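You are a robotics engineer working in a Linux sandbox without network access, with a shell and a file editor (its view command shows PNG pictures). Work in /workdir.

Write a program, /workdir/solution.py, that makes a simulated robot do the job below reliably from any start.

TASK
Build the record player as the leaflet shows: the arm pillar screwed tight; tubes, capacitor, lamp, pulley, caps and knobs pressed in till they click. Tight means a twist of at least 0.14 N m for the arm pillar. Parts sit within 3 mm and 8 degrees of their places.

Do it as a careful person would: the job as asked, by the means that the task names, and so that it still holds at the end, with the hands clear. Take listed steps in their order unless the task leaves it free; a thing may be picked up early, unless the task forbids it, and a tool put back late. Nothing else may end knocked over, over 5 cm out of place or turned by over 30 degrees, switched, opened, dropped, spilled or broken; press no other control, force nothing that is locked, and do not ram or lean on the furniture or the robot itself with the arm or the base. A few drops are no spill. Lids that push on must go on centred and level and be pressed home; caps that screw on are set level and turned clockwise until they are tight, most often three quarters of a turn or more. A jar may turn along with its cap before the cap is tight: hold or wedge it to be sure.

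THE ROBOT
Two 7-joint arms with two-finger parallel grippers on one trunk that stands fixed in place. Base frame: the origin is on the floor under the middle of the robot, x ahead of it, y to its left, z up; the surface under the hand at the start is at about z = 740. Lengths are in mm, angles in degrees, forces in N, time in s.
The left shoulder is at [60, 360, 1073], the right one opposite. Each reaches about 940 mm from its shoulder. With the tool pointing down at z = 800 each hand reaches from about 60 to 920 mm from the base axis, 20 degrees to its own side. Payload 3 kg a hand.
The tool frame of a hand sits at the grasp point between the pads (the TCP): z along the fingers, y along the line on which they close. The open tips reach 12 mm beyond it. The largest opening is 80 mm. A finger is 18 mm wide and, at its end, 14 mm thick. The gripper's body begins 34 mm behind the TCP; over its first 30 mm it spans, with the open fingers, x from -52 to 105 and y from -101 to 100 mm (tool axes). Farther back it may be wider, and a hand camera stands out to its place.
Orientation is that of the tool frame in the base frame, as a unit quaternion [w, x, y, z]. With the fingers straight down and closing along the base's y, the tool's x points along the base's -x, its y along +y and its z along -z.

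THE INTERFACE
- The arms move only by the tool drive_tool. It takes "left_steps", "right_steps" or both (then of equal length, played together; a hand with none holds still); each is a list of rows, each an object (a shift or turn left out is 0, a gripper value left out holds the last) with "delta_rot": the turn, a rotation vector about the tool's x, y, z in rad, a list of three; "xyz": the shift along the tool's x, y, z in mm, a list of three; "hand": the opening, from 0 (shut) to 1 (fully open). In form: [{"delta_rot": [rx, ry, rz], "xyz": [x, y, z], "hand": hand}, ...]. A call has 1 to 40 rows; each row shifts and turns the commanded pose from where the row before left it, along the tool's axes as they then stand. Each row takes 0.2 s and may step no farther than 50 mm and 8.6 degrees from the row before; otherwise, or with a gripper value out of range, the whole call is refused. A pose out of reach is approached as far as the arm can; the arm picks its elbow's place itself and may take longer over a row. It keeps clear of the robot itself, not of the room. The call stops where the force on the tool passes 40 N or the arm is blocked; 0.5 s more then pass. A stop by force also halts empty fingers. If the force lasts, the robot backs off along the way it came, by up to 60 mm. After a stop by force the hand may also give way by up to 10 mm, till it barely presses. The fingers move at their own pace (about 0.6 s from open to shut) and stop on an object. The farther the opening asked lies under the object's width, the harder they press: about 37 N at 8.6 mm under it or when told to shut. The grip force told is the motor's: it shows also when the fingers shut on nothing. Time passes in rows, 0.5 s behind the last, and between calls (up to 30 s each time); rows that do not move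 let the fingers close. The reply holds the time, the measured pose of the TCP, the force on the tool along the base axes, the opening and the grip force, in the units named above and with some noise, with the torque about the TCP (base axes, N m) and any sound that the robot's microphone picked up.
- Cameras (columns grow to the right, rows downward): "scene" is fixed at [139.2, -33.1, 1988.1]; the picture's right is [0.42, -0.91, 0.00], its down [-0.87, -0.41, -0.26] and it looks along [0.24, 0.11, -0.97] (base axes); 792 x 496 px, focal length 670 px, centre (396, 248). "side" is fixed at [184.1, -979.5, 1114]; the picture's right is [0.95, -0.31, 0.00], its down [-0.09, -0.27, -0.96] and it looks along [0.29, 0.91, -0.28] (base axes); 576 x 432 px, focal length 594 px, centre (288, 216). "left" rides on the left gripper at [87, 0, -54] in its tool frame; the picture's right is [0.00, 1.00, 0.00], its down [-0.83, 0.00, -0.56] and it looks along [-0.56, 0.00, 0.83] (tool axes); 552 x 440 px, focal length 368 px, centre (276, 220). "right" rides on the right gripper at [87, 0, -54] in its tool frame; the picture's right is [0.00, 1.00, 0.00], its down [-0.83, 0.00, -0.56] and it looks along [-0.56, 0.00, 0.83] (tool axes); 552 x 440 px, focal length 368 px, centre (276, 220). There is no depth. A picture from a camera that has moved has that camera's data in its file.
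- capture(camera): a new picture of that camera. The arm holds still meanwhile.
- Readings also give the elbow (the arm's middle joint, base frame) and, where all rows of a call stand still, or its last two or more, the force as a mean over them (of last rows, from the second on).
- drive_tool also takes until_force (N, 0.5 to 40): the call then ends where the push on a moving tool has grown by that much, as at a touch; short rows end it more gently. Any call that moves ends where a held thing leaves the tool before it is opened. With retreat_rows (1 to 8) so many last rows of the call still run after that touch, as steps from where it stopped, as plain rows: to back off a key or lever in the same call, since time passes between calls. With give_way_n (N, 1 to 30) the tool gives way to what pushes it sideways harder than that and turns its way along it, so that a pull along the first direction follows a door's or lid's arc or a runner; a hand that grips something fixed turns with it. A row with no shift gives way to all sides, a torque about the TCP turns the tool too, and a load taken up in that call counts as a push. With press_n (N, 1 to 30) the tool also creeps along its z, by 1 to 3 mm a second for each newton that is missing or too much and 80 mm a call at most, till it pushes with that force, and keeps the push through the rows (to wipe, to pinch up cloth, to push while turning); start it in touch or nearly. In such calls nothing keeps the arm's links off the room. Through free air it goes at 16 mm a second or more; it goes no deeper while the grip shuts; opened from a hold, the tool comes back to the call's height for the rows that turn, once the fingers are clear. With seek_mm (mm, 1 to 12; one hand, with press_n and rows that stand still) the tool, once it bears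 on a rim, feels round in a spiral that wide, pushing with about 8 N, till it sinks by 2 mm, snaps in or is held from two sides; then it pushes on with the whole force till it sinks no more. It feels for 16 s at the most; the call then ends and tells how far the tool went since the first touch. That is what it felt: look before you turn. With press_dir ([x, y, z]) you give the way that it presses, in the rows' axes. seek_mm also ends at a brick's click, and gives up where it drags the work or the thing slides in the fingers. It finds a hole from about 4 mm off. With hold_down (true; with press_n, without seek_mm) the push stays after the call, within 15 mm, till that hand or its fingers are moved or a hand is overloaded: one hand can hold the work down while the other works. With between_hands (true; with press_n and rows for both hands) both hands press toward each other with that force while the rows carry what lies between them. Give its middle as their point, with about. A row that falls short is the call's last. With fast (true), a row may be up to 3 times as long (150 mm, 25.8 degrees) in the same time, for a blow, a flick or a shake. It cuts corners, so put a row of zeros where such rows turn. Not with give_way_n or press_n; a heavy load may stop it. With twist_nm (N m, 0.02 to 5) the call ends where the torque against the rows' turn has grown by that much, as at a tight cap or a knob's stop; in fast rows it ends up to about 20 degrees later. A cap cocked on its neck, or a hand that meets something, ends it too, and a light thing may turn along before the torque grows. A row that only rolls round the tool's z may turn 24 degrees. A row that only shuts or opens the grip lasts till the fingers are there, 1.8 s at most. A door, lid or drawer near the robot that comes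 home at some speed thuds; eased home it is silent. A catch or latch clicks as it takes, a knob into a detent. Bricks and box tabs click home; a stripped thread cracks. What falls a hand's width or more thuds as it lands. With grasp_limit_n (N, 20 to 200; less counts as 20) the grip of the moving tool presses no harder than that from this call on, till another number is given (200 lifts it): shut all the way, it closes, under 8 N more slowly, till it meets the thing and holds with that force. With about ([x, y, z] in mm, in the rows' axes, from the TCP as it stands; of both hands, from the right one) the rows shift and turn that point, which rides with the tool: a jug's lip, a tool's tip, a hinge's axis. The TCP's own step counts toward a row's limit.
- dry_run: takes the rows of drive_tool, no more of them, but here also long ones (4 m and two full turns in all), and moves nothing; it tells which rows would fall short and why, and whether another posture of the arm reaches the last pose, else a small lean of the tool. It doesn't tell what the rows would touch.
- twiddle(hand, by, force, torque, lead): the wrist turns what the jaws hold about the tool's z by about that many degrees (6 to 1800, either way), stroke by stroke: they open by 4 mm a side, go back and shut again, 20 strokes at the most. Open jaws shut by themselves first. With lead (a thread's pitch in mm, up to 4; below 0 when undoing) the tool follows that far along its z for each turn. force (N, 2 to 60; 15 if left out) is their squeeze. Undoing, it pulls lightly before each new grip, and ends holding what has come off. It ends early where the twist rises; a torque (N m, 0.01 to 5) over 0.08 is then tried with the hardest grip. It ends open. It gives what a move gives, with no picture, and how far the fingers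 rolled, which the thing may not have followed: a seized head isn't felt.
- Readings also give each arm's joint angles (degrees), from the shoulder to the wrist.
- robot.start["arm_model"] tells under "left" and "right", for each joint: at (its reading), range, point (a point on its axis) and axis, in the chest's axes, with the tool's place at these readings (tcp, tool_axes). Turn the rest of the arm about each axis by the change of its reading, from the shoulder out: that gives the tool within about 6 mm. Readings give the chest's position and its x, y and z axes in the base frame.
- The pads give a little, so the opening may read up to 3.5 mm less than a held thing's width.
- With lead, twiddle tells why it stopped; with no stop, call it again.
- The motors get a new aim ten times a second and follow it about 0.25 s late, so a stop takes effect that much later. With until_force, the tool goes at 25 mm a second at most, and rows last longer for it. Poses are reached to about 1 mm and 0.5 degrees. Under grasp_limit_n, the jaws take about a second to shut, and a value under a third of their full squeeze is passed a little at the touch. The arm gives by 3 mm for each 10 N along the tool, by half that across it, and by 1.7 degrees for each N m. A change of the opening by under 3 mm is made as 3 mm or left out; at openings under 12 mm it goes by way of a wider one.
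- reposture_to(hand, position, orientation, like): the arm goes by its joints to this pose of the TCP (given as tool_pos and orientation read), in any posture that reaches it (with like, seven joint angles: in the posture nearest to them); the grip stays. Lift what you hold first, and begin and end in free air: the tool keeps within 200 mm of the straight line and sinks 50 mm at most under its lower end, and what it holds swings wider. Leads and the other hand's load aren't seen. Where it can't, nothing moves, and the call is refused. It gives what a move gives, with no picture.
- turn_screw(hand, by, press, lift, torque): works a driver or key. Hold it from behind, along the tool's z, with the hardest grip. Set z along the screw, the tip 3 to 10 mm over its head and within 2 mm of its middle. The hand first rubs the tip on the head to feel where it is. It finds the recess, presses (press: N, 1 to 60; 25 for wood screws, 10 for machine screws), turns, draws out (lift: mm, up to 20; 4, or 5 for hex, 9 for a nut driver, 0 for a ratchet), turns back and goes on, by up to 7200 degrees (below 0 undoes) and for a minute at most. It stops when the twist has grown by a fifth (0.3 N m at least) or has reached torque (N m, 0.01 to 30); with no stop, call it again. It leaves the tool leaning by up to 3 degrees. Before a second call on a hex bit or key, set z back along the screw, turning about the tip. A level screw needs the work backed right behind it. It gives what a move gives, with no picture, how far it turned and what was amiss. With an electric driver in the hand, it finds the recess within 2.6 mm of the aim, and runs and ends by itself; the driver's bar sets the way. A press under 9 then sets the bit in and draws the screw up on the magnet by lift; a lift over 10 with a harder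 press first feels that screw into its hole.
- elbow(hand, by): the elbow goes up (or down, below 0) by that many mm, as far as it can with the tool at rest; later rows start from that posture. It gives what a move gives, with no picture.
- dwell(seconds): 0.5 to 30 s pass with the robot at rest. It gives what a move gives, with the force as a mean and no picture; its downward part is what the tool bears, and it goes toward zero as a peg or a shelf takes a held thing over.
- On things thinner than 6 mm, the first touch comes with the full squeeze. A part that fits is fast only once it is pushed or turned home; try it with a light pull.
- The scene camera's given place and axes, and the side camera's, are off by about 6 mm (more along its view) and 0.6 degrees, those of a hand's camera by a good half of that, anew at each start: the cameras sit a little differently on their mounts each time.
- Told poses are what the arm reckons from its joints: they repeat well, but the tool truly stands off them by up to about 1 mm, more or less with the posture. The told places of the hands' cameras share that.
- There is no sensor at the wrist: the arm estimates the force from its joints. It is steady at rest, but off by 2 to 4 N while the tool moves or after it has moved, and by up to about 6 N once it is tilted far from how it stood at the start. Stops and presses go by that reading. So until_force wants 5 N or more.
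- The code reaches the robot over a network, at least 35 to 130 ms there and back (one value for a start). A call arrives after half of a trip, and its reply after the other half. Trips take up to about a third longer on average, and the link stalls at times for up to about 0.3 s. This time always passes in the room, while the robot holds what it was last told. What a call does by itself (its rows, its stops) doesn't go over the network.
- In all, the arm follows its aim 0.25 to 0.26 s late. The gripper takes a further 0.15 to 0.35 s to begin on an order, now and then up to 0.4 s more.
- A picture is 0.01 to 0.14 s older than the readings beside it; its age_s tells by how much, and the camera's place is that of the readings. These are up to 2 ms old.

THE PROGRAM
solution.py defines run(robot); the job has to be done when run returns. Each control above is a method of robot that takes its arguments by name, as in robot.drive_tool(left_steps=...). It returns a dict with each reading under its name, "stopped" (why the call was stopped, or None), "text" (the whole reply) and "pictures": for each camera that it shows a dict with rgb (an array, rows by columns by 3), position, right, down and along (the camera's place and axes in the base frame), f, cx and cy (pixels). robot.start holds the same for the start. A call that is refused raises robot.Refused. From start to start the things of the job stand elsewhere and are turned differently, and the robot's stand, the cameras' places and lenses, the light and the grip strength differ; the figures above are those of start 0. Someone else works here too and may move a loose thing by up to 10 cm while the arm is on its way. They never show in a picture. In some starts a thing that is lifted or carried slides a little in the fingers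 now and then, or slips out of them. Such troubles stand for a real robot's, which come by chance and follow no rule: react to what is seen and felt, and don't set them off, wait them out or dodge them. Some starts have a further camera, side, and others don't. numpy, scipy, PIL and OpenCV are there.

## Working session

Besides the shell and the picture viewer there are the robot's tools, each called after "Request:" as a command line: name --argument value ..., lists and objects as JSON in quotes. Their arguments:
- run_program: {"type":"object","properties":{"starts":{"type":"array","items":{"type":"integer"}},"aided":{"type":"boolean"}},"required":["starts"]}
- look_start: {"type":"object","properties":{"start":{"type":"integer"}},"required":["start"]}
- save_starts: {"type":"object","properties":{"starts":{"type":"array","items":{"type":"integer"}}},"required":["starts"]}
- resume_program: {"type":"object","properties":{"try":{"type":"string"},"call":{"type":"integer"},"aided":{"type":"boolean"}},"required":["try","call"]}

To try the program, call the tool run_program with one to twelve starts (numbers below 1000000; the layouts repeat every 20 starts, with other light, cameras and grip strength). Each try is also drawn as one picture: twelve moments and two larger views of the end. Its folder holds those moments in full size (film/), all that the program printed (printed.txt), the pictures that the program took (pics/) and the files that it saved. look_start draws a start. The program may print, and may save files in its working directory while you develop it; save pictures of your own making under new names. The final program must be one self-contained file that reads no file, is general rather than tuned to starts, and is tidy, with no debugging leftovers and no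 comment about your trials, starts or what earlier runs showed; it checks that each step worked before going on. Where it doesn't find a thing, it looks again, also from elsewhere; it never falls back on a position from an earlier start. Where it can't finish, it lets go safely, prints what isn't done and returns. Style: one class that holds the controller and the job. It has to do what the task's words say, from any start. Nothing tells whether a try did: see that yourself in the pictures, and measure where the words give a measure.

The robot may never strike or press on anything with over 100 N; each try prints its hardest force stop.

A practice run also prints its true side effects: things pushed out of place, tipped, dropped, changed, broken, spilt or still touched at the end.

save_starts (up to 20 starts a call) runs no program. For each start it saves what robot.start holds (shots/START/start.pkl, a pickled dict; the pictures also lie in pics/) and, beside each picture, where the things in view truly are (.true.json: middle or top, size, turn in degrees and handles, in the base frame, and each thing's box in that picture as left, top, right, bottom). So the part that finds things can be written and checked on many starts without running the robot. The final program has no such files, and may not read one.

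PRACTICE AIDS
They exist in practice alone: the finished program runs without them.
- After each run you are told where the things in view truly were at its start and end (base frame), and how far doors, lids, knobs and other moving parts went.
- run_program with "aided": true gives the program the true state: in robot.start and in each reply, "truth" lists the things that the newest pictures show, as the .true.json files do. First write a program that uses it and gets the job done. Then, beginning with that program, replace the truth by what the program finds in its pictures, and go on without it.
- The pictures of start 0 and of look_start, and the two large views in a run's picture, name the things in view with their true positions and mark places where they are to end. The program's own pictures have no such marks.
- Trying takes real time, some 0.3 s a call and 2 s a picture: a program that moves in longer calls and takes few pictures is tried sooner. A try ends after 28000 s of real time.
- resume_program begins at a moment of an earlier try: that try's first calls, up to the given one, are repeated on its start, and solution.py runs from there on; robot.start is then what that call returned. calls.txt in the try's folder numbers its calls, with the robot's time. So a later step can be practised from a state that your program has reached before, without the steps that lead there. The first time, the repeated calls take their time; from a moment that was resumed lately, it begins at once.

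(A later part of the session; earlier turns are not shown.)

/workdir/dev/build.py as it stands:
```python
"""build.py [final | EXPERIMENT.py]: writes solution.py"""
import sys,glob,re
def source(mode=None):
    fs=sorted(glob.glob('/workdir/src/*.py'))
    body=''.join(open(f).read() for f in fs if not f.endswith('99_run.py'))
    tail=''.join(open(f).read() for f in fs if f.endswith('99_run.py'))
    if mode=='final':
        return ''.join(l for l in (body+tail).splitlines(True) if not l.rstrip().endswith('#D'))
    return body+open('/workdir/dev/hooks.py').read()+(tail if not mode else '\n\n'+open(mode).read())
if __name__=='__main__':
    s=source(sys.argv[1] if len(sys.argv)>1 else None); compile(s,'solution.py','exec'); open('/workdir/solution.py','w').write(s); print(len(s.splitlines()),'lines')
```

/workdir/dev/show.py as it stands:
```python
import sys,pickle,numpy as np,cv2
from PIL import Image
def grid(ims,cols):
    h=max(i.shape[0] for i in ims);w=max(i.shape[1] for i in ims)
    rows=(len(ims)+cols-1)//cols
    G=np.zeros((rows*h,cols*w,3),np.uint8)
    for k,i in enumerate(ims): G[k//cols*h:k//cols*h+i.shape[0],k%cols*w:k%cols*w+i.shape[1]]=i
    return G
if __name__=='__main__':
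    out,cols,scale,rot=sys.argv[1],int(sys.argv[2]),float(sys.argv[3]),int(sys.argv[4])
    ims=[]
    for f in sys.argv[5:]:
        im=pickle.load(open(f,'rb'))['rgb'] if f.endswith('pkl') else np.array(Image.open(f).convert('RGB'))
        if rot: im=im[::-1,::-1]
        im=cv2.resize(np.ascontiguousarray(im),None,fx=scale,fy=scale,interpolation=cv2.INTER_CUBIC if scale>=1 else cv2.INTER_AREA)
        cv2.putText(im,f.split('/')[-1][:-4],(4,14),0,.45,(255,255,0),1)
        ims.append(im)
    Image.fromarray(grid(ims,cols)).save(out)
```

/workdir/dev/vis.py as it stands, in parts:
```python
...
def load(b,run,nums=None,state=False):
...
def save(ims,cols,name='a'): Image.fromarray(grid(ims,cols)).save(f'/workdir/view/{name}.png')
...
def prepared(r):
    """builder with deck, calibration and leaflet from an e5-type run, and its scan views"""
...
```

```bash
cd /workdir; cut -c1-150 runs/018_start15/log.txt | sed 's/ [a-z]* joints allow.*\]//' | head -230; python - <<'E'
import pickle
d=pickle.load(open('/workdir/runs/018_start15/start.pkl','rb'))
print(d['text'][:1500])
E
head -c 1500 runs/018_start15/calls.txt
```

```text
[0] PLAN bearing left 2.54 pitch 45.0 [ 0.  0. 17.] 22 [8.0, 8.0] seat
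[1] recheck bearing 0.45 [0.7 0.  0. ] 0.0
[2] recheck bearing 0.47 [-0.3 -1.   0. ] -0.0
[2] at grasp 0.0 [-0.   0.7 -0.4]
[2] grip 21.0 22 40.5 [-1.2  0.1  2.6]
[3] load 0.67 [-1.9 -0.   0.6] [-0.   0.6 -0. ] 21.0
[4] load 0.66 [-0.2  0.   0.1] [ 0. -0.  0.] 21.0
[4] seat 0.93 [-0.6 -0.2  0.2]
[4]     down 51.5 False [-0.3  0.3 51.9] F [-0.1 -0.2  3. ] w 21.0
[4]     down 5.0 True [ 0.9 -0.5 46.5] F [ 4.2 -3.1 -5.4] w 21.0
[4]     press 12 [ 0.9 -0.6 44.1] F [ 0.1  0.2 10.6] w 21.0
[4]     press 18 [ 1.2 -0.7 42.8] F [-1.2  0.9 17.1] w 21.0
[4]     press 24 [ 1.2 -0.9 38.1] F [ 0.   0.1 21.1] w 21.0
[4]     press 30 [ 1.7 -1.3 21.4] F [ 1.   0.8 21.2] w 21.0
[4]     press 30 [ 1.7 -1.4  6.2] F [ 0.6  1.  21.1] w 21.0
[4]     press 30 [ 1.7 -1.1 -3.6] F [-0.7  2.6 29.8] w 21.0
[6] cpu 9.77
[6] PLAN pulley right 1.16 pitch 0.0 [ 0.  0. 14.] 15.8 [8.0, 8.0] seat
[7] recheck pulley 0.73 [0.6 1.  0. ] 0.0
[8] recheck pulley 0.84 [-0.1  0.2  0. ] 0.0
[8] at grasp 0.0 [-0.1 -0.4 -0.6]
[8] grip 15.1 15.8 40.3 [ 0.4 -0.6  1.5]
[9] load 0.88 [-1.2 -0.1 -0.3] [ 0.  -6.6 -0. ] 15.1
[10] load 0.88 [ 0.2 -0.  -0.2] [ 0.  -0.2 -0. ] 15.1
[10] seat 0.56 [0.4 0.2 0.5]
[10]     down 9.0 False [0.4 0.7 9.5] F [-1.6  0.3  1.1] w 15.1
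[10]     down 5.0 False [0.1 0.6 5.8] F [-0.3  3.   2.1] w 15.1
[10]     down -3.0 True [0.3 0.6 1.8] F [-0.7  1.4  2. ] w 15.1
[10]     press 12 [0.1 0.6 1.2] F [-4.1  0.  10.3] w 15.1
[10]     press 18 [-0.   0.6  0.9] F [-7.3 -3.  18.5] w 15.1
[10]     press 24 [-0.1  0.6  0.8] F [-6.9 -2.6 23.8] w 15.1
[10]     press 30 [0.  0.6 0.7] F [-9.3 -4.6 29.9] w 15.1
[12] cpu 2.25
[12] PLAN idler wheel right 2.84 pitch 0.0 [ 0.  0. 14.] 41.2 [8.0, 8.0] seat
[13] recheck idler wheel 0.73 [ 0.5 -0.2  0. ] 0.0
[14] recheck idler wheel 0.78 [ 0.2 -0.2  0. ] 0.0
[14] at grasp 0.0 [0.5 0.  0.3]
[14] grip 40.0 41.2 40.8 [-3.6  1.6  2.7]
[15] load 0.86 [ 0.4 -0.1  0.1] [-0.  -1.1 -0. ] 40.0
[16] load 0.88 [ 0.  0. -0.] [-0.1 -0.  -0. ] 40.0
[16] seat 0.56 [0.4 0.2 0.3]
[16]     down 10.7 False [ 0.2  0.4 11. ] F [-0.1  1.3  1.4] w 40.0
[16]     down 5.0 False [0.1 0.3 6.3] F [2.1 3.  5.2] w 40.0
[16]     down -3.0 True [0.1 0.3 0.1] F [-1.5  1.2  3. ] w 40.0
[16]     press 12 [0.3 0.3 0.1] F [-3.7 -0.2 12.5] w 40.0
[18] cpu 2.46
[18] PLAN platter left 0.8 pitch 5.0 [ 0.  0. 32.] 37.8 [8.0, 8.0] seat
[19] recheck platter 0.52 [ 0.3 -0.4  0. ] 0.0
[20] recheck platter 0.38 [-0.1 -0.3  0. ] -0.0
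[20] at grasp 0.0 [-0.1  0.1 -0.2]
[20] grip 37.8 37.8 40.3 [-2.8 -0.9  8.8]
[21] load 0.87 [ 0.6 -0.1 -1.9] [ 0.1 -0.3  0. ] 37.8
[22] load 0.86 [ 0. -0.  0.] [ 0. -0.  0.] 37.8
[22] seat 0.91 [ 0.1  0.  -0.1]
[22]     down 46.5 False [ 0.9 -0.9 46.7] F [-0.6  1.1 -2.4] w 37.8
[22]     down 5.0 False [0.2 0.7 5.4] F [-0.6 -3.2 -0.1] w 37.8
[22]     down -3.0 True [0.3 0.6 2.4] F [-0.5 -0.7  0.4] w 37.8
[22]     press 12 [0.4 0.4 2.3] F [-1.  -0.3  8.7] w 37.8
[22]     press 18 [0.5 0.4 2.3] F [-3.4  1.4 14.6] w 37.8
[22]     press 24 [0.6 0.2 2.3] F [-5.1  3.1 21.8] w 37.8
[22]     press 30 [0.6 0.  2.2] F [-9.   4.6 27.9] w 37.8
[24] cpu 4.47
[24] PLAN spindle cap left 1.24 pitch 0.0 [ 0.  0. 14.] 32.2 [8.0, 8.0] seat
[25] recheck spindle cap 0.71 [ 0.1 -0.2  0. ] 0.0
[26] recheck spindle cap 0.67 [0.3 0.1 0. ] 0.0
[26] at grasp 0.0 [-0.1  0.2 -0.1]
[26] grip 30.8 32.2 40.2 [-0.4 -1.6  1.3]
[27] load 0.92 [-1.1 -0.1  0.2] [ 0.1 -1.6  0. ] 30.8
[28] load 0.93 [-0.2 -0.   0.1] [ 0.1 -0.1  0. ] 30.8
[28] seat 0.87 [-0.1 -0.3 -0.1]
[28]     down 6.5 False [-0.1 -0.4  8.5] F [ 1.8 -3.2  3.4] w 30.8
[28]     down 5.0 False [-0.  -0.6  3.7] F [ 1.5 -4.4  2.9] w 30.8
[28]     down -3.0 True [-0.1 -0.8  1.7] F [ 1.8 -3.1  2.3] w 30.8
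[28]     press 12 [ 0.4 -0.8  1.6] F [-0.9 -2.5 11.7] w 30.8
[28]     press 18 [ 0.5 -0.9  1.4] F [-2.1 -2.3 17.7] w 30.8
[28]     press 24 [ 0.1 -1.3  0.4] F [-4.1 -1.2 24. ] w 30.8 heard: snap
[30] cpu 1.84
[30] PLAN capacitor left 5.73 pitch 65.0 [ 5.  0. 47.] 31.4 [8.0, 8.0] seat
[31] recheck capacitor 0.57 [-0.1  0.5  0. ] 1.06
[32] recheck capacitor 0.27 [ 2.5 -0.7  0. ] 0.54
[32] at grasp 0.0 [ 0.4 -0.1  0. ]
[32] grip 30.5 31.4 39.8 [ 0.4 -0.7  0.5]
[33] load 0.94 [ 2.1 -0.  -1.7] [ 0.  -0.1  0. ] 30.5
[34] load 0.94 [ 0.2 -0.1  0.1] [0.1 0.3 0.1] 30.5
[34] seat 0.87 [-0.1 -0.7 -0.1]
[34]     down 1.0 True [-0.6 -0.2  6.1] F [-0.1 -1.3  2.4] w 30.5
[34]     press 12 [0.3 1.8 0.8] F [-0.9 -0.7  3. ] w 30.2 the left tool went since the
[34]     press 12 [0.3 1.9 0.7] F [-3.6  1.  11.2] w 30.2
[36] cpu 4.23
[36] PLAN tube left 3.1 pitch -50.0 [-2.5  0.  41. ] 26.6 [8.0, 8.0] seat
[37] recheck tube 0.54 [ 0.3 -0.1  0. ] 1.93
[38] recheck tube 0.57 [ 0.3 -0.7  0. ] 0.43
[38] at grasp 0.0 [ 0.1 -0.1 -0.1]
[38] grip 26.0 26.6 40.2 [-0.6  0.1  1.6]
[39] load 0.71 [ 0.6 -0.2  0.3] [-0.   0.4  0.1] 26.0
[40] load 0.75 [-0.3  0.1  0.1] [-0.1 -0.8  0.1] 26.0
[40] seat 0.76 [-0.3 -0.7  0.1]
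[40]     down 2.0 False [0.3 0.2 2. ] F [-2.3  0.6  1.7] w 26.0
[40]     down -3.0 True [0.3 0.2 1. ] F [-1.5  0.2  2.1] w 26.0
[40]     press 12 [0.5 0.2 0.8] F [-5.   1.3 13. ] w 26.0
[40]     press 18 [0.5 0.1 0.6] F [-6.8  1.8 17.5] w 26.0
[40]     press 24 [ 0.1  0.2 -0.1] F [-8.9  2.3 22.3] w 26.0 heard: snap
[42] cpu 5.02
[42] PLAN tube left 5.04 pitch -45.0 [-5.   0.  58.5] 26.6 [8.0, 8.0] seat
[43] recheck tube 0.6 [-0.8  0.9  0. ] -1.66
[44] recheck tube 0.51 [ 0.5 -0.1  0. ] -0.03
[44] at grasp 0.0 [ 0.2 -0.5 -0.1]
[44] grip 25.2 26.6 39.7 [-2.  -0.2  2. ]
[45] load 0.43 [-2.5 -0.7  2.4] [ 0.2 -3.7 -0.1] 24.6
[46] load 0.46 [ 1.  -0.2 -1.2] [ 0.1  1.8 -0. ] 24.6
[46] seat 0.75 [0.4 0.1 0. ]
[46]     down 2.0 True [-0.4 -0.1  6. ] F [-1.9  0.1  1.8] w 24.6
[46]     press 12 [ 2.4 -1.4  4.8] F [-0.7  1.  10.2] w 24.9 the left tool went since 
[46]     press 12 [ 2.3 -1.7  4.8] F [-1.6  1.7 10.4] w 24.9
[46]     press 18 [ 2.2 -1.8  4.7] F [-2.1  1.2 18.4] w 24.9
[46]     press 24 [ 2.9 -1.6  4.5] F [-3.9  1.6 24.5] w 24.9
[46]     press 30 [ 3.3 -1.7  4.4] F [-5.   3.1 30.6] w 24.9
[48] cpu 2.09
[48] PLAN lamp right 11.11 pitch -40.0 [-7.   0.  15.8] 17.6 [8.0, 8.0] seat
[49] recheck lamp 0.65 [0.2 0.5 0. ] -0.33
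[50] recheck lamp 0.63 [-0.4  0.2  0. ] -0.9
[50] at grasp 0.0 [0.2 0.2 0.2]
[50] grip 16.8 17.6 39.9 [-2.3  1.   3. ]
[51] load 0.67 [-1.1 -0.2 -0.6] [ 0.  -0.1 -0. ] 16.8
[52] load 0.66 [-0.  -0.1  0. ] [0.  0.3 0. ] 16.8
[52] seat 0.69 [0.1 0.1 0.3]
[52]     down 3.0 True [0.8 0.3 6.7] F [-0.4  1.5  0.2] w 16.8
[54] top 0.0 [-0.3 -0.6  1.5]
[54]     press 12 [-0.3 -0.6  0.4] F [-3.2  1.2 12.5] w 0.0 heard: snap
[54] cpu 8.35
[54] PLAN transformer right 2.05 pitch -10.0 [ 0.  0. 23.] 32.8 [8.0, 8.0] seat
[55] recheck transformer 0.69 [0.4 0.1 0. ] 0.06
[56] recheck transformer 0.65 [-0.8  0.5  0. ] 0.1
[56] at grasp 0.0 [-0.5 -0.  -0.3]
[56] grip 33.9 32.8 40.4 [-1.6  1.7  0.7]
[57] load 0.65 [-0.6 -0.1  0.5] [-0.   0.7 -0. ] 33.9
[58] load 0.64 [-0.1 -0.   0.1] [0.1 0.2 0. ] 33.9
[58] seat 0.72 [ 0.2 -0.1  0.1]
[58]     down 0.4 False [-0.6  1.1  0.3] F [-1.3  3.9 -0.8] w 33.9
[58]     down -3.0 False [-0.5  1.  -0. ] F [-3.   6.1  5.2] w 33.9
[58]     press 12 [ 0.1  0.9 -0.3] F [-5.3  3.7  8.5] w 33.9
[60] cpu 4.16
[60] PLAN speed knob right 0.91 pitch 5.0 [ 0.  0. 14.] 26.8 [8.0, 8.0] seat
[61] recheck speed knob 0.73 [-0.2  0.2  0. ] 0.0
[62] recheck speed knob 0.65 [-0.  0.  0.] -0.0
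[62] at grasp 0.0 [-0.2  0.1  0.5]
[62] grip 26.0 26.8 40.6 [-2.2  0.8  2.4]
[63] load 0.68 [-2.  -0.2  0.4] [ 0.  -5.7  0. ] 26.0
[64] load 0.75 [-0.4  0.1  0.4] [-0.   0.1 -0. ] 26.0
[64] seat 0.54 [ 0.3 -0.2  0.2]
[64]     down 8.5 False [0.9 1.4 9.7] F [1.1 4.4 5.1] w 26.0
[64]     down 5.0 False [0.9 1.4 5.4] F [3.5 4.7 4.6] w 26.0
[64]     down -3.0 True [0.7 1.  0.4] F [-3.2 -0.6  3.6] w 26.0
[64]     press 12 [ 1.1  1.6 -0.6] F [-5.4 -1.2 12.2] w 26.0
[64]     press 18 [ 1.1  1.5 -0.9] F [-5.6 -1.4 17. ] w 26.0
[64]     press 24 [ 1.1  1.5 -0.9] F [-8.3 -3.4 23.8] w 26.0
[64]     press 30 [ 1.1  1.5 -0.9] F [-11.   -5.3  30.7] w 26.0
[66] cpu 3.52
[66] PLAN control knob right 0.77 pitch 5.0 [ 0.  0. 14.] 23.0 [8.0, 8.0] seat
[67] recheck control knob 0.75 [-0.3  0.   0. ] -0.0
[68] recheck control knob 0.67 [ 0.1 -0.4  0. ] -0.0
[68] at grasp 0.0 [ 0.3  0.6 -0.3]
[68] grip 21.6 23.0 39.8 [-2.6  3.2  2.5]
[69] load 0.57 [-1.4 -0.1  0.1] [ 0.  -5.1 -0. ] 21.6
[70] load 0.6 [-0.7 -0.1  0.3] [ 0.1 -0.5  0. ] 21.6
[70] seat 0.85 [ 0.1 -0.1 -0. ]
[70]     down 8.5 False [ 0.5  0.7 10.6] F [-0.5  3.4  5.1] w 21.6
[70]     down 5.0 False [0.8 1.  4.8] F [1.  7.1 5.7] w 21.6
[70]     down -3.0 True [0.7 1.1 1.2] F [0.1 1.9 4.2] w 21.6
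[70]     press 12 [0.9 1.  0.1] F [ 0.7  3.9 11.3] w 21.6
[70]     press 18 [0.9 0.9 0.1] F [-1.8  1.8 18.7] w 21.6
[70]     press 24 [0.9 0.9 0.1] F [-3.6  0.4 23.4] w 21.6
[70]     press 30 [ 0.4  0.7 -1.4] F [-6.4 -1.4 28.3] w 21.6
[70]     press 30 [ 0.4  0.7 -1.4] F [-5.  -2.6 30.8] w 21.6
[72] cpu 2.98
[72] PLAN control knob right 1.69 pitch 25.0 [ 0.  0. 16.] 23.0 [8.0, 8.0] seat
[73] recheck control knob 0.73 [-0.   0.2  0. ] -0.0
[74] recheck control knob 0.61 [-0.3  0.3  0. ] 0.0
[74] at grasp 0.0 [-0.2 -0.  -0.4]
[74] grip 22.1 23.0 39.9 [-0.3  2.   2.7]
[75] load 0.69 [-0.8 -0.1  0.2] [ 0.1 -0.8  0. ] 22.1
[76] load 0.56 [ 0.1 -0.   0.7] [0.  1.6 0. ] 22.1
[76] seat 0.71 [-0.   0.5  0.2]
[76]     down 8.5 False [0.6 0.6 9.1] F [-0.3  1.8  3.3] w 22.1
[76]     down 5.0 False [-0.2 -0.3  4.6] F [0.1 1.4 1.9] w 22.1
[76]     down -3.0 True [ 0.3 -0.   0.4] F [-1.6  1.4  3.1] w 22.1
[76]     press 12 [0.7 0.1 0.2] F [-2.8  0.5 12.5] w 22.1
[76]     press 18 [0.8 0.2 0.1] F [-4.7 -1.  18.1] w 22.1
[76]     press 24 [ 0.7 -0.1 -1.3] F [-6.7 -1.3 22.7] w 22.1 heard: snap
[78] cpu 4.9
[78] PLAN arm pillar right 3.3 pitch -45.0 [-5.   0.  17.5] 26.4 [8.0, 8.0] seat
[79] recheck arm pillar 0.66 [-1.  -0.7  0. ] -1.88
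[80] recheck arm pillar 0.16 [0.3 0.9 0. ] -5.25
[80] TROUBLE arm pillar the arm pillar isn't where it was
[80] PLAN arm rest left 0.81 pitch 5.0 [ 0.   0.  24.5] 14 [8.0, 8.0] seat
[81] recheck arm rest 0.74 [-0.2 -0.2  0. ] 0.98
[82] recheck arm rest 0.73 [0.4 0.3 0. ] 0.08
[82] at grasp 0.0 [-0.2  0.  -1. ]
[82] grip 14.0 14 39.9 [-0.1 -1.4  1.8]
[83] load 0.82 [ 0.   0.1 -1.3] [-0.2  0.1 -0.1] 14.0
[84] load 0.77 [ 0.   0.1 -0.1] [-0.1 -0.1 -0. ] 14.0
[84] seat 0.92 [-0.2  0.7  0.2]
[84]     down 4.0 False [0.  0.  3.1] F [-0.2 -0.6  3.6] w 14.0
[84]     down -3.0 False [ 0.4 -0.5  0.8] F [ 0.4  0.5 10.6] w 14.0
[84]     press 12 [ 0.6 -0.6  0.8] F [-0.5  1.2 12.6] w 14.0
[84]     press 18 [ 0.6 -0.5  0.7] F [-1.9  2.7 16.5] w 14.0
[86] cpu 2.76
[86] PLAN tone arm right 7.77 pitch -10.0 [ 0. 40. 20.] 6 [8.0, 8.0] relay
[87] recheck tone arm 0.77 [0.2 0.  0. ] 0.04
[88] recheck tone arm 0.0 [0. 0. 0.] 0.0
[88] TROUBLE tone arm the tone arm isn't where it was
time: 0.0
left_tool_pos: [668.6, 160.8, 1072.8]
left_orientation: [0.0, 0.0, 1.0, 0.0]
left_contact_force: [0.0, 0.0, 0.0]
left_wrist_torque: [0.0, 0.0, 0.0]
left_grip_width: 80.1
left_grasp_force: 0.1
left_joint angles: [12.8, 16.1, 6.0, 97.0, -1.8, 67.0, 19.3]
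left_elbow: [220.9, 314.8, 1354.1]
right_tool_pos: [539.9, -275.9, 1006.1]
right_orientation: [0.0, 0.0, 1.0, 0.0]
right_contact_force: [0.0, 0.0, 0.0]
right_wrist_torque: [0.0, 0.0, 0.0]
right_grip_width: 80.1
right_grasp_force: 0.0
right_joint angles: [5.6, -5.6, 4.3, 135.4, 0.5, 50.2, 9.5]
right_elbow: [110.0, -349.0, 1396.0]
chest position: [-0.1, 0.0, 1073.1]
chest axes: [[1.0, 0.0, 0.0], [0.0, 1.0, 0.0], [0.0, 0.0, 1.0]]
1 1.8 s reposture_to
2 4.1 s reposture_to
3 15.8 s reposture_to
4 17.6 s drive_tool
5 18.6 s drive_tool
6 18.6 s capture
7 24.1 s drive_tool
8 25.1 s drive_tool
9 25.1 s capture
10 26.0 s drive_tool
11 26.8 s drive_tool
12 27.7 s drive_tool
13 28.5 s drive_tool
14 29.5 s drive_tool
15 30.2 s drive_tool
16 31.2 s drive_tool
17 31.9 s drive_tool
18 32.9 s drive_tool
19 35.7 s drive_tool
20 37.2 s drive_tool
21 38.2 s drive_tool
22 39.3 s drive_tool
23 41.1 s drive_tool
24 42.7 s drive_tool
25 43.9 s reposture_to
26 46.4 s reposture_to
27 47.4 s drive_tool
28 47.4 s capture
29 49.4 s drive_tool
30 50.4 s drive_tool
31 50.4 s capture
32 51.7 s drive_tool
33 52.6 s drive_tool
34 53.4 s drive_tool
35 54.3 s drive_tool
36 55.1 s drive_tool
37 56.1 s drive_tool
38 56.8 s drive_tool
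39 57.8 s drive_tool
40 60.5 s drive_tool
41 61.9 s drive_tool
42 64.5 s drive_tool
43 67.1 s drive_tool
44 69.6 s drive_tool
45 72.2 s drive_tool
46 74.7 s drive_tool
47 77.3 s drive_tool
48 77.4 s capture
49 79.2 s drive_tool
50 80.9 s drive_tool
51 82.5 s drive_tool
52 83.4 s drive_tool
53 83.5 s capture
54 87.4 s reposture_to
55 89.3 s reposture_to
56 92.0 s reposture_to
57 94.6 s reposture_to
58 96.5 s drive_tool
59 97.5 s drive_tool
60 97.5 s capture
61 102.8 s drive_tool
62 103.8 s drive_tool
63 103.8 s capture
64 104.7 s drive_tool
65 105.5 s drive_tool
66 106.4 s drive_tool
67 107.2 s drive_tool
68 108.1 s drive_tool
69 108.9 s drive_tool
70 109.9 s drive_tool
71 110.6 s drive_tool
72 111.6 s driv
```

```bash
cd /workdir; for s in 15 16 8; do echo == $s; sed 's/ [a-z]* joints allow[^]]*\]//' runs/018_start$s/log.txt | grep -E "PLAN|heard|TROUBLE|twiddle|since|press 30" | cut -c1-260; done | head -150
```

```text
== 15
[0] PLAN bearing left 2.54 pitch 45.0 [ 0.  0. 17.] 22 [8.0, 8.0] seat
[4]     press 30 [ 1.7 -1.3 21.4] F [ 1.   0.8 21.2] w 21.0
[4]     press 30 [ 1.7 -1.4  6.2] F [ 0.6  1.  21.1] w 21.0
[4]     press 30 [ 1.7 -1.1 -3.6] F [-0.7  2.6 29.8] w 21.0
[6] PLAN pulley right 1.16 pitch 0.0 [ 0.  0. 14.] 15.8 [8.0, 8.0] seat
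[10]     press 30 [0.  0.6 0.7] F [-9.3 -4.6 29.9] w 15.1
[12] PLAN idler wheel right 2.84 pitch 0.0 [ 0.  0. 14.] 41.2 [8.0, 8.0] seat
[18] PLAN platter left 0.8 pitch 5.0 [ 0.  0. 32.] 37.8 [8.0, 8.0] seat
[22]     press 30 [0.6 0.  2.2] F [-9.   4.6 27.9] w 37.8
[24] PLAN spindle cap left 1.24 pitch 0.0 [ 0.  0. 14.] 32.2 [8.0, 8.0] seat
[28]     press 24 [ 0.1 -1.3  0.4] F [-4.1 -1.2 24. ] w 30.8 heard: snap
[30] PLAN capacitor left 5.73 pitch 65.0 [ 5.  0. 47.] 31.4 [8.0, 8.0] seat
[34]     press 12 [0.3 1.8 0.8] F [-0.9 -0.7  3. ] w 30.2 the left tool went since the first touch: [1.1, 1.8, -5.3] heard: snap
[36] PLAN tube left 3.1 pitch -50.0 [-2.5  0.  41. ] 26.6 [8.0, 8.0] seat
[40]     press 24 [ 0.1  0.2 -0.1] F [-8.9  2.3 22.3] w 26.0 heard: snap
[42] PLAN tube left 5.04 pitch -45.0 [-5.   0.  58.5] 26.6 [8.0, 8.0] seat
[46]     press 12 [ 2.4 -1.4  4.8] F [-0.7  1.  10.2] w 24.9 the left tool went since the first touch: [2.5, -1.3, -1.0]
[46]     press 30 [ 3.3 -1.7  4.4] F [-5.   3.1 30.6] w 24.9
[48] PLAN lamp right 11.11 pitch -40.0 [-7.   0.  15.8] 17.6 [8.0, 8.0] seat
[54]     press 12 [-0.3 -0.6  0.4] F [-3.2  1.2 12.5] w 0.0 heard: snap
[54] PLAN transformer right 2.05 pitch -10.0 [ 0.  0. 23.] 32.8 [8.0, 8.0] seat
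[60] PLAN speed knob right 0.91 pitch 5.0 [ 0.  0. 14.] 26.8 [8.0, 8.0] seat
[64]     press 30 [ 1.1  1.5 -0.9] F [-11.   -5.3  30.7] w 26.0
[66] PLAN control knob right 0.77 pitch 5.0 [ 0.  0. 14.] 23.0 [8.0, 8.0] seat
[70]     press 30 [ 0.4  0.7 -1.4] F [-6.4 -1.4 28.3] w 21.6
[70]     press 30 [ 0.4  0.7 -1.4] F [-5.  -2.6 30.8] w 21.6
[72] PLAN control knob right 1.69 pitch 25.0 [ 0.  0. 16.] 23.0 [8.0, 8.0] seat
[76]     press 24 [ 0.7 -0.1 -1.3] F [-6.7 -1.3 22.7] w 22.1 heard: snap
[78] PLAN arm pillar right 3.3 pitch -45.0 [-5.   0.  17.5] 26.4 [8.0, 8.0] seat
[80] TROUBLE arm pillar the arm pillar isn't where it was
[80] PLAN arm rest left 0.81 pitch 5.0 [ 0.   0.  24.5] 14 [8.0, 8.0] seat
[86] PLAN tone arm right 7.77 pitch -10.0 [ 0. 40. 20.] 6 [8.0, 8.0] relay
[88] TROUBLE tone arm the tone arm isn't where it was
== 16
[0] PLAN bearing left 2.62 pitch 40.0 [ 2.5  0.  17. ] 22 [8.0, 8.0] seat
[6] PLAN pulley left 0.62 pitch 5.0 [ 0.  0. 14.] 15.8 [8.0, 8.0] seat
[10]     press 18 [ 0.1 -0.7 -1.1] F [-8.3  3.8 18.4] w 15.1 heard: snap
[12] PLAN idler wheel right 2.71 pitch 5.0 [ 0.  0. 14.] 41.2 [8.0, 8.0] seat
[18] PLAN platter left 0.77 pitch 5.0 [ 0.  0. 32.] 37.8 [8.0, 8.0] seat
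[22]     press 30 [ 0.6 -0.6  2. ] F [-2.6  1.7 22.4] w 38.0
[24] PLAN spindle cap right 0.8 pitch 5.0 [ 0.  0. 14.] 32.2 [8.0, 8.0] seat
[26] TROUBLE spindle cap the spindle cap isn't where it was
[26] PLAN capacitor right 5.36 pitch -65.0 [-5.  0. 22.] 31.4 [8.0, 8.0] seat
[30]     press 12 [-0.3  1.2  2.8] F [-3.   0.3 -0.2] w 31.0 the right tool went since the first touch: [0.3, 0.9, -2.2]
[30]     press 12 [-0.1  1.5  0. ] F [-6.4 -2.2  9.9] w 31.0 heard: snap
[32] PLAN tube right 9.29 pitch 90.0 [-4.   0.  36.5] 73.0 [np.float64(3.5), np.float64(3.5)] relay
[34] PLAN tube left 3.55 pitch -50.0 [-2.5  0.  41. ] 26.6 [8.0, 8.0] seat
[38]     press 18 [-0.5 -0.1 -0.5] F [-8.3  3.9 18.8] w 25.9 heard: snap
[40] PLAN tube left 3.07 pitch -50.0 [-2.5  0.  41. ] 26.6 [8.0, 8.0] seat
[44]     press 18 [-0.1 -0.1 -0.3] F [-6.5 -1.1 17. ] w 26.3 heard: snap
[46] PLAN lamp left 10.38 pitch -90.0 [-7.  -0.  11.8] 23.5 [8.0, 8.0] relay
[48] PLAN lamp right 10.86 pitch -40.0 [-7.   0.  15.8] 17.6 [8.0, 8.0] seat
[50] TROUBLE lamp the fingers met something beside the lamp
[50] PLAN transformer right 1.31 pitch 0.0 [ 0.  0. 23.] 32.8 [8.0, 8.0] seat
[50] TROUBLE transformer there is no clear way for the arm
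[50] PLAN speed knob right 1.12 pitch 10.0 [ 0.  0. 15.] 26.8 [6.0, 8.0] seat
[54]     press 18 [ 0.5  0.4 -1.6] F [-1.4  0.1 18.9] w 26.3 heard: snap
[56] PLAN control knob right 0.95 pitch 10.0 [ 0.  0. 15.] 23.0 [8.0, 8.0] seat
[60]     press 18 [ 0.2 -0.2 -1. ] F [-6.4 -2.4 18.2] w 22.0 heard: snap
[62] PLAN control knob right 1.3 pitch 15.0 [ 0.  0. 16.] 23.0 [8.0, 8.0] seat
[66]     press 12 [ 0.6  0.4 -1.6] F [ 1.7 -0.2 12.1] w 21.8 heard: snap
[68] PLAN arm pillar right 3.07 pitch -45.0 [-5.   0.  17.5] 26.4 [8.0, 8.0] seat
[75]     twiddle [-0.3  0.2 -2.8] F [-3.1  0.5  0.3] w 40.5 fingers rolled: 900.0 strokes: 6
[75]     twiddle [-0.3  0.3 -3. ] F [-0.5 -2.5 -0.7] w 41.0 fingers rolled: 135.0 strokes: 3 stopped: the twist at the wrist rose to the torque asked for
[75] PLAN arm rest right 1.54 pitch 5.0 [ 0.   0.  29.5] 14 [8.0, 8.0] seat
[79]     press 30 [0.5 0.8 1.9] F [-9.1 -4.2 29.8] w 14.0
[79]     press 30 [0.5 0.8 1.9] F [-6.1 -3.2 29.4] w 14.0
[81] PLAN tone arm right 3.97 pitch 5.0 [  0. -30.  14.] 12 [8.0, 8.0] seat
[87] PLAN counterweight left 2.39 pitch 20.0 [ 0.  0. 16.] 23.6 [8.0, 8.0] seat
[93] PLAN pivot cap right 1.66 pitch 5.0 [ 0.  0. 17.] 21.6 [8.0, 8.0] seat
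[97]     press 12 [0.5 0.2 0.8] F [-2.7  0.2 11.7] w 21.1 heard: snap
== 8
[0] PLAN bearing left 2.42 pitch 40.0 [ 2.5  0.  17. ] 22 [8.0, 8.0] seat
[4]     press 30 [ 0.9 -0.8 33.1] F [-5.   5.9 24.2] w 19.9
[4]     press 30 [ 0.8 -0.9 22.4] F [-5.9  6.1 24.6] w 19.9
[4]     press 30 [ 0.8 -0.8  9.7] F [-2.   2.9 23.1] w 19.9
[4]     press 30 [ 0.9 -0.8 -0.2] F [-4.1  6.5 28.3] w 19.9
[6] PLAN pulley left 1.47 pitch 20.0 [ 0.  0. 16.] 15.8 [8.0, 8.0] seat
[10]     press 18 [ 0.3 -0.4 -0.8] F [-1.6  3.5 17.7] w 14.8 heard: snap
[12] PLAN idler wheel right 2.81 pitch 5.0 [ 0.  0. 14.] 41.2 [8.0, 8.0] seat
[18] PLAN platter left 0.82 pitch 5.0 [ 0.  0. 32.] 37.8 [8.0, 8.0] seat
[22]     press 30 [ 0.6 -0.1  2.2] F [-5.9  6.1 24.5] w 37.8
[24] PLAN spindle cap right 1.27 pitch 5.0 [ 0.  0. 14.] 32.2 [8.0, 8.0] seat
[28]     press 18 [ 0.3  1.4 -1.4] F [-1.5  1.7 17.9] w 30.4 heard: snap
[30] PLAN capacitor right 7.6 pitch 75.0 [ 5.  0. 52.] 31.4 [8.0, 8.0] seat
[34]     press 12 [-0.6  1.8  3.5] F [-1.   3.7  1.8] w 30.0 the right tool went since the first touch: [0.6, 2.1, -2.5]
[34]     press 24 [-0.4  2.   0.9] F [-5.7 -1.  22.7] w 30.0 heard: snap
[36] PLAN tube left 3.71 pitch -55.0 [-2.5  0.  43.5] 26.6 [8.0, 8.0] seat
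[40]     press 18 [-0.4 -1.9 -0.6] F [-6.1  0.1 19.8] w 25.7 heard: snap
[42] PLAN tube right 5.97 pitch 60.0 [ 5.   0.  38.5] 26.6 [8.0, 8.0] seat
[42] TROUBLE tube there is no clear way for the arm
[42] PLAN lamp right 10.78 pitch -40.0 [-7.   0.  15.8] 17.6 [8.0, 8.0] seat
[48]     press 12 [ 0.8 -0.2  0.3] F [-3.1  2.5 11.3] w 0.0 heard: snap
[48] PLAN transformer right 1.37 pitch 0.0 [ 0.  0. 23.] 32.8 [8.0, 8.0] seat
[52]     press 12 [ 0.1  2.6 -0.9] F [-0.6  0.3 -0.9] w 33.9 the right tool went since the first touch: [0.2, 2.1, -6.5]
[54] PLAN speed knob right 0.62 pitch 5.0 [ 0.  0. 14.] 26.8 [8.0, 8.0] seat
[58]     press 30 [ 0.2  0.1 11.3] F [-7.2 -4.7 29.2] w 25.4
[60] PLAN control knob right 0.79 pitch 5.0 [ 0.  0. 14.] 23.0 [8.0, 8.0] seat
[64]     press 24 [ 0.3  0.7 -1.3] F [-3.  -1.8 24.1] w 21.8 heard: snap
[66] PLAN control knob right 2.02 pitch 25.0 [ 0.  0. 16.] 23.0 [8.0, 8.0] seat
[70]     press 18 [ 0.6  1.  -2.3] F [-2.6  1.5 16.6] w 21.8 heard: snap
[72] PLAN arm pillar right 10.84 pitch 90.0 [-3.  0. 30.] 60.0 [8.0, 8.0] relay
[73] TROUBLE arm pillar the hand met something on its way down
[73] PLAN arm rest left 1.22 pitch -5.0 [ 0.   0.  24.5] 14 [8.0, 8.0] seat
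[79] PLAN tone arm right 7.33 pitch -5.0 [ 0. 40. 19.] 6 [8.0, 8.0] relay
[81] TROUBLE tone arm the tone arm isn't where it was
```

```bash
cd /workdir; cat > dev/t.py <<'E'
from vis import *
P=pickle.load(open('dev/truths.pkl','rb'))
for s in range(20):
    r=(glob.glob(f'runs/009_start{s}')+glob.glob(f'runs/010_start{s}'))[0]; b,W=prepared(r); L=pickle.load(open(r+'/loose.pkl','rb'))
    q=np.array([p.p for p in L])-b.deck.p
    print(s,b.deck.p.round(),'parts x',q[:,0].min().round(),q[:,0].max().round(),'y',q[:,1].min().round(),q[:,1].max().round(),'leaflet',(b.leaflet.p-b.deck.p).round())
ims=[]
for s in (0,3,7,12,15,18):
    r=(glob.glob(f'runs/009_start{s}')+glob.glob(f'runs/010_start{s}'))[0]; st=pickle.load(open(r+'/start.pkl','rb'))
    ims.append(cv2.resize(st['pictures']['scene']['rgb'],(600,376)))
save(ims,3)
E
python dev/t.py
```

```text
0 [475. 100. 802.] parts x -189.0 170.0 y -511.0 473.0 leaflet [217.  15. -57.]
1 [575. -50. 802.] parts x -205.0 188.0 y -500.0 502.0 leaflet [201. -19. -58.]
2 [575. 100. 802.] parts x -213.0 260.0 y -470.0 551.0 leaflet [234.  21. -57.]
3 [475. -50. 802.] parts x -165.0 206.0 y -430.0 547.0 leaflet [233. -28. -58.]
4 [625.  50. 802.] parts x -201.0 222.0 y -517.0 448.0 leaflet [233. -36. -58.]
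5 [575. 100. 802.] parts x -202.0 115.0 y -513.0 433.0 leaflet [231.   4. -56.]
6 [525.  51. 802.] parts x -214.0 237.0 y -486.0 452.0 leaflet [202.  39. -57.]
7 [475.   0. 802.] parts x -254.0 158.0 y -502.0 422.0 leaflet [207. -45. -57.]
8 [575.   0. 802.] parts x -193.0 256.0 y -502.0 514.0 leaflet [ 174. -113.  -58.]
9 [675. -50. 802.] parts x -215.0 211.0 y -461.0 488.0 leaflet [241.   5. -58.]
10 [674. -50. 802.] parts x -203.0 179.0 y -494.0 491.0 leaflet [250.  82. -58.]
11 [675. 100. 802.] parts x -202.0 152.0 y -510.0 498.0 leaflet [254.   3. -59.]
12 [ 575. -100.  802.] parts x -204.0 172.0 y -478.0 470.0 leaflet [210.  77. -57.]
13 [625.   0. 803.] parts x -202.0 177.0 y -471.0 465.0 leaflet [179. -96. -59.]
14 [ 675. -100.  802.] parts x -217.0 158.0 y -510.0 476.0 leaflet [231. -78. -58.]
15 [575.  -0. 802.] parts x -209.0 126.0 y -502.0 424.0 leaflet [197.  38. -58.]
16 [ 574. -100.  802.] parts x -204.0 235.0 y -557.0 400.0 leaflet [219.  -1. -58.]
17 [575.  50. 802.] parts x -197.0 189.0 y -417.0 470.0 leaflet [232. -39. -58.]
18 [ 525. -100.  802.] parts x -193.0 199.0 y -507.0 446.0 leaflet [231.  33. -57.]
19 [575. 100. 803.] parts x -195.0 248.0 y -495.0 315.0 leaflet [228.  38. -58.]
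```

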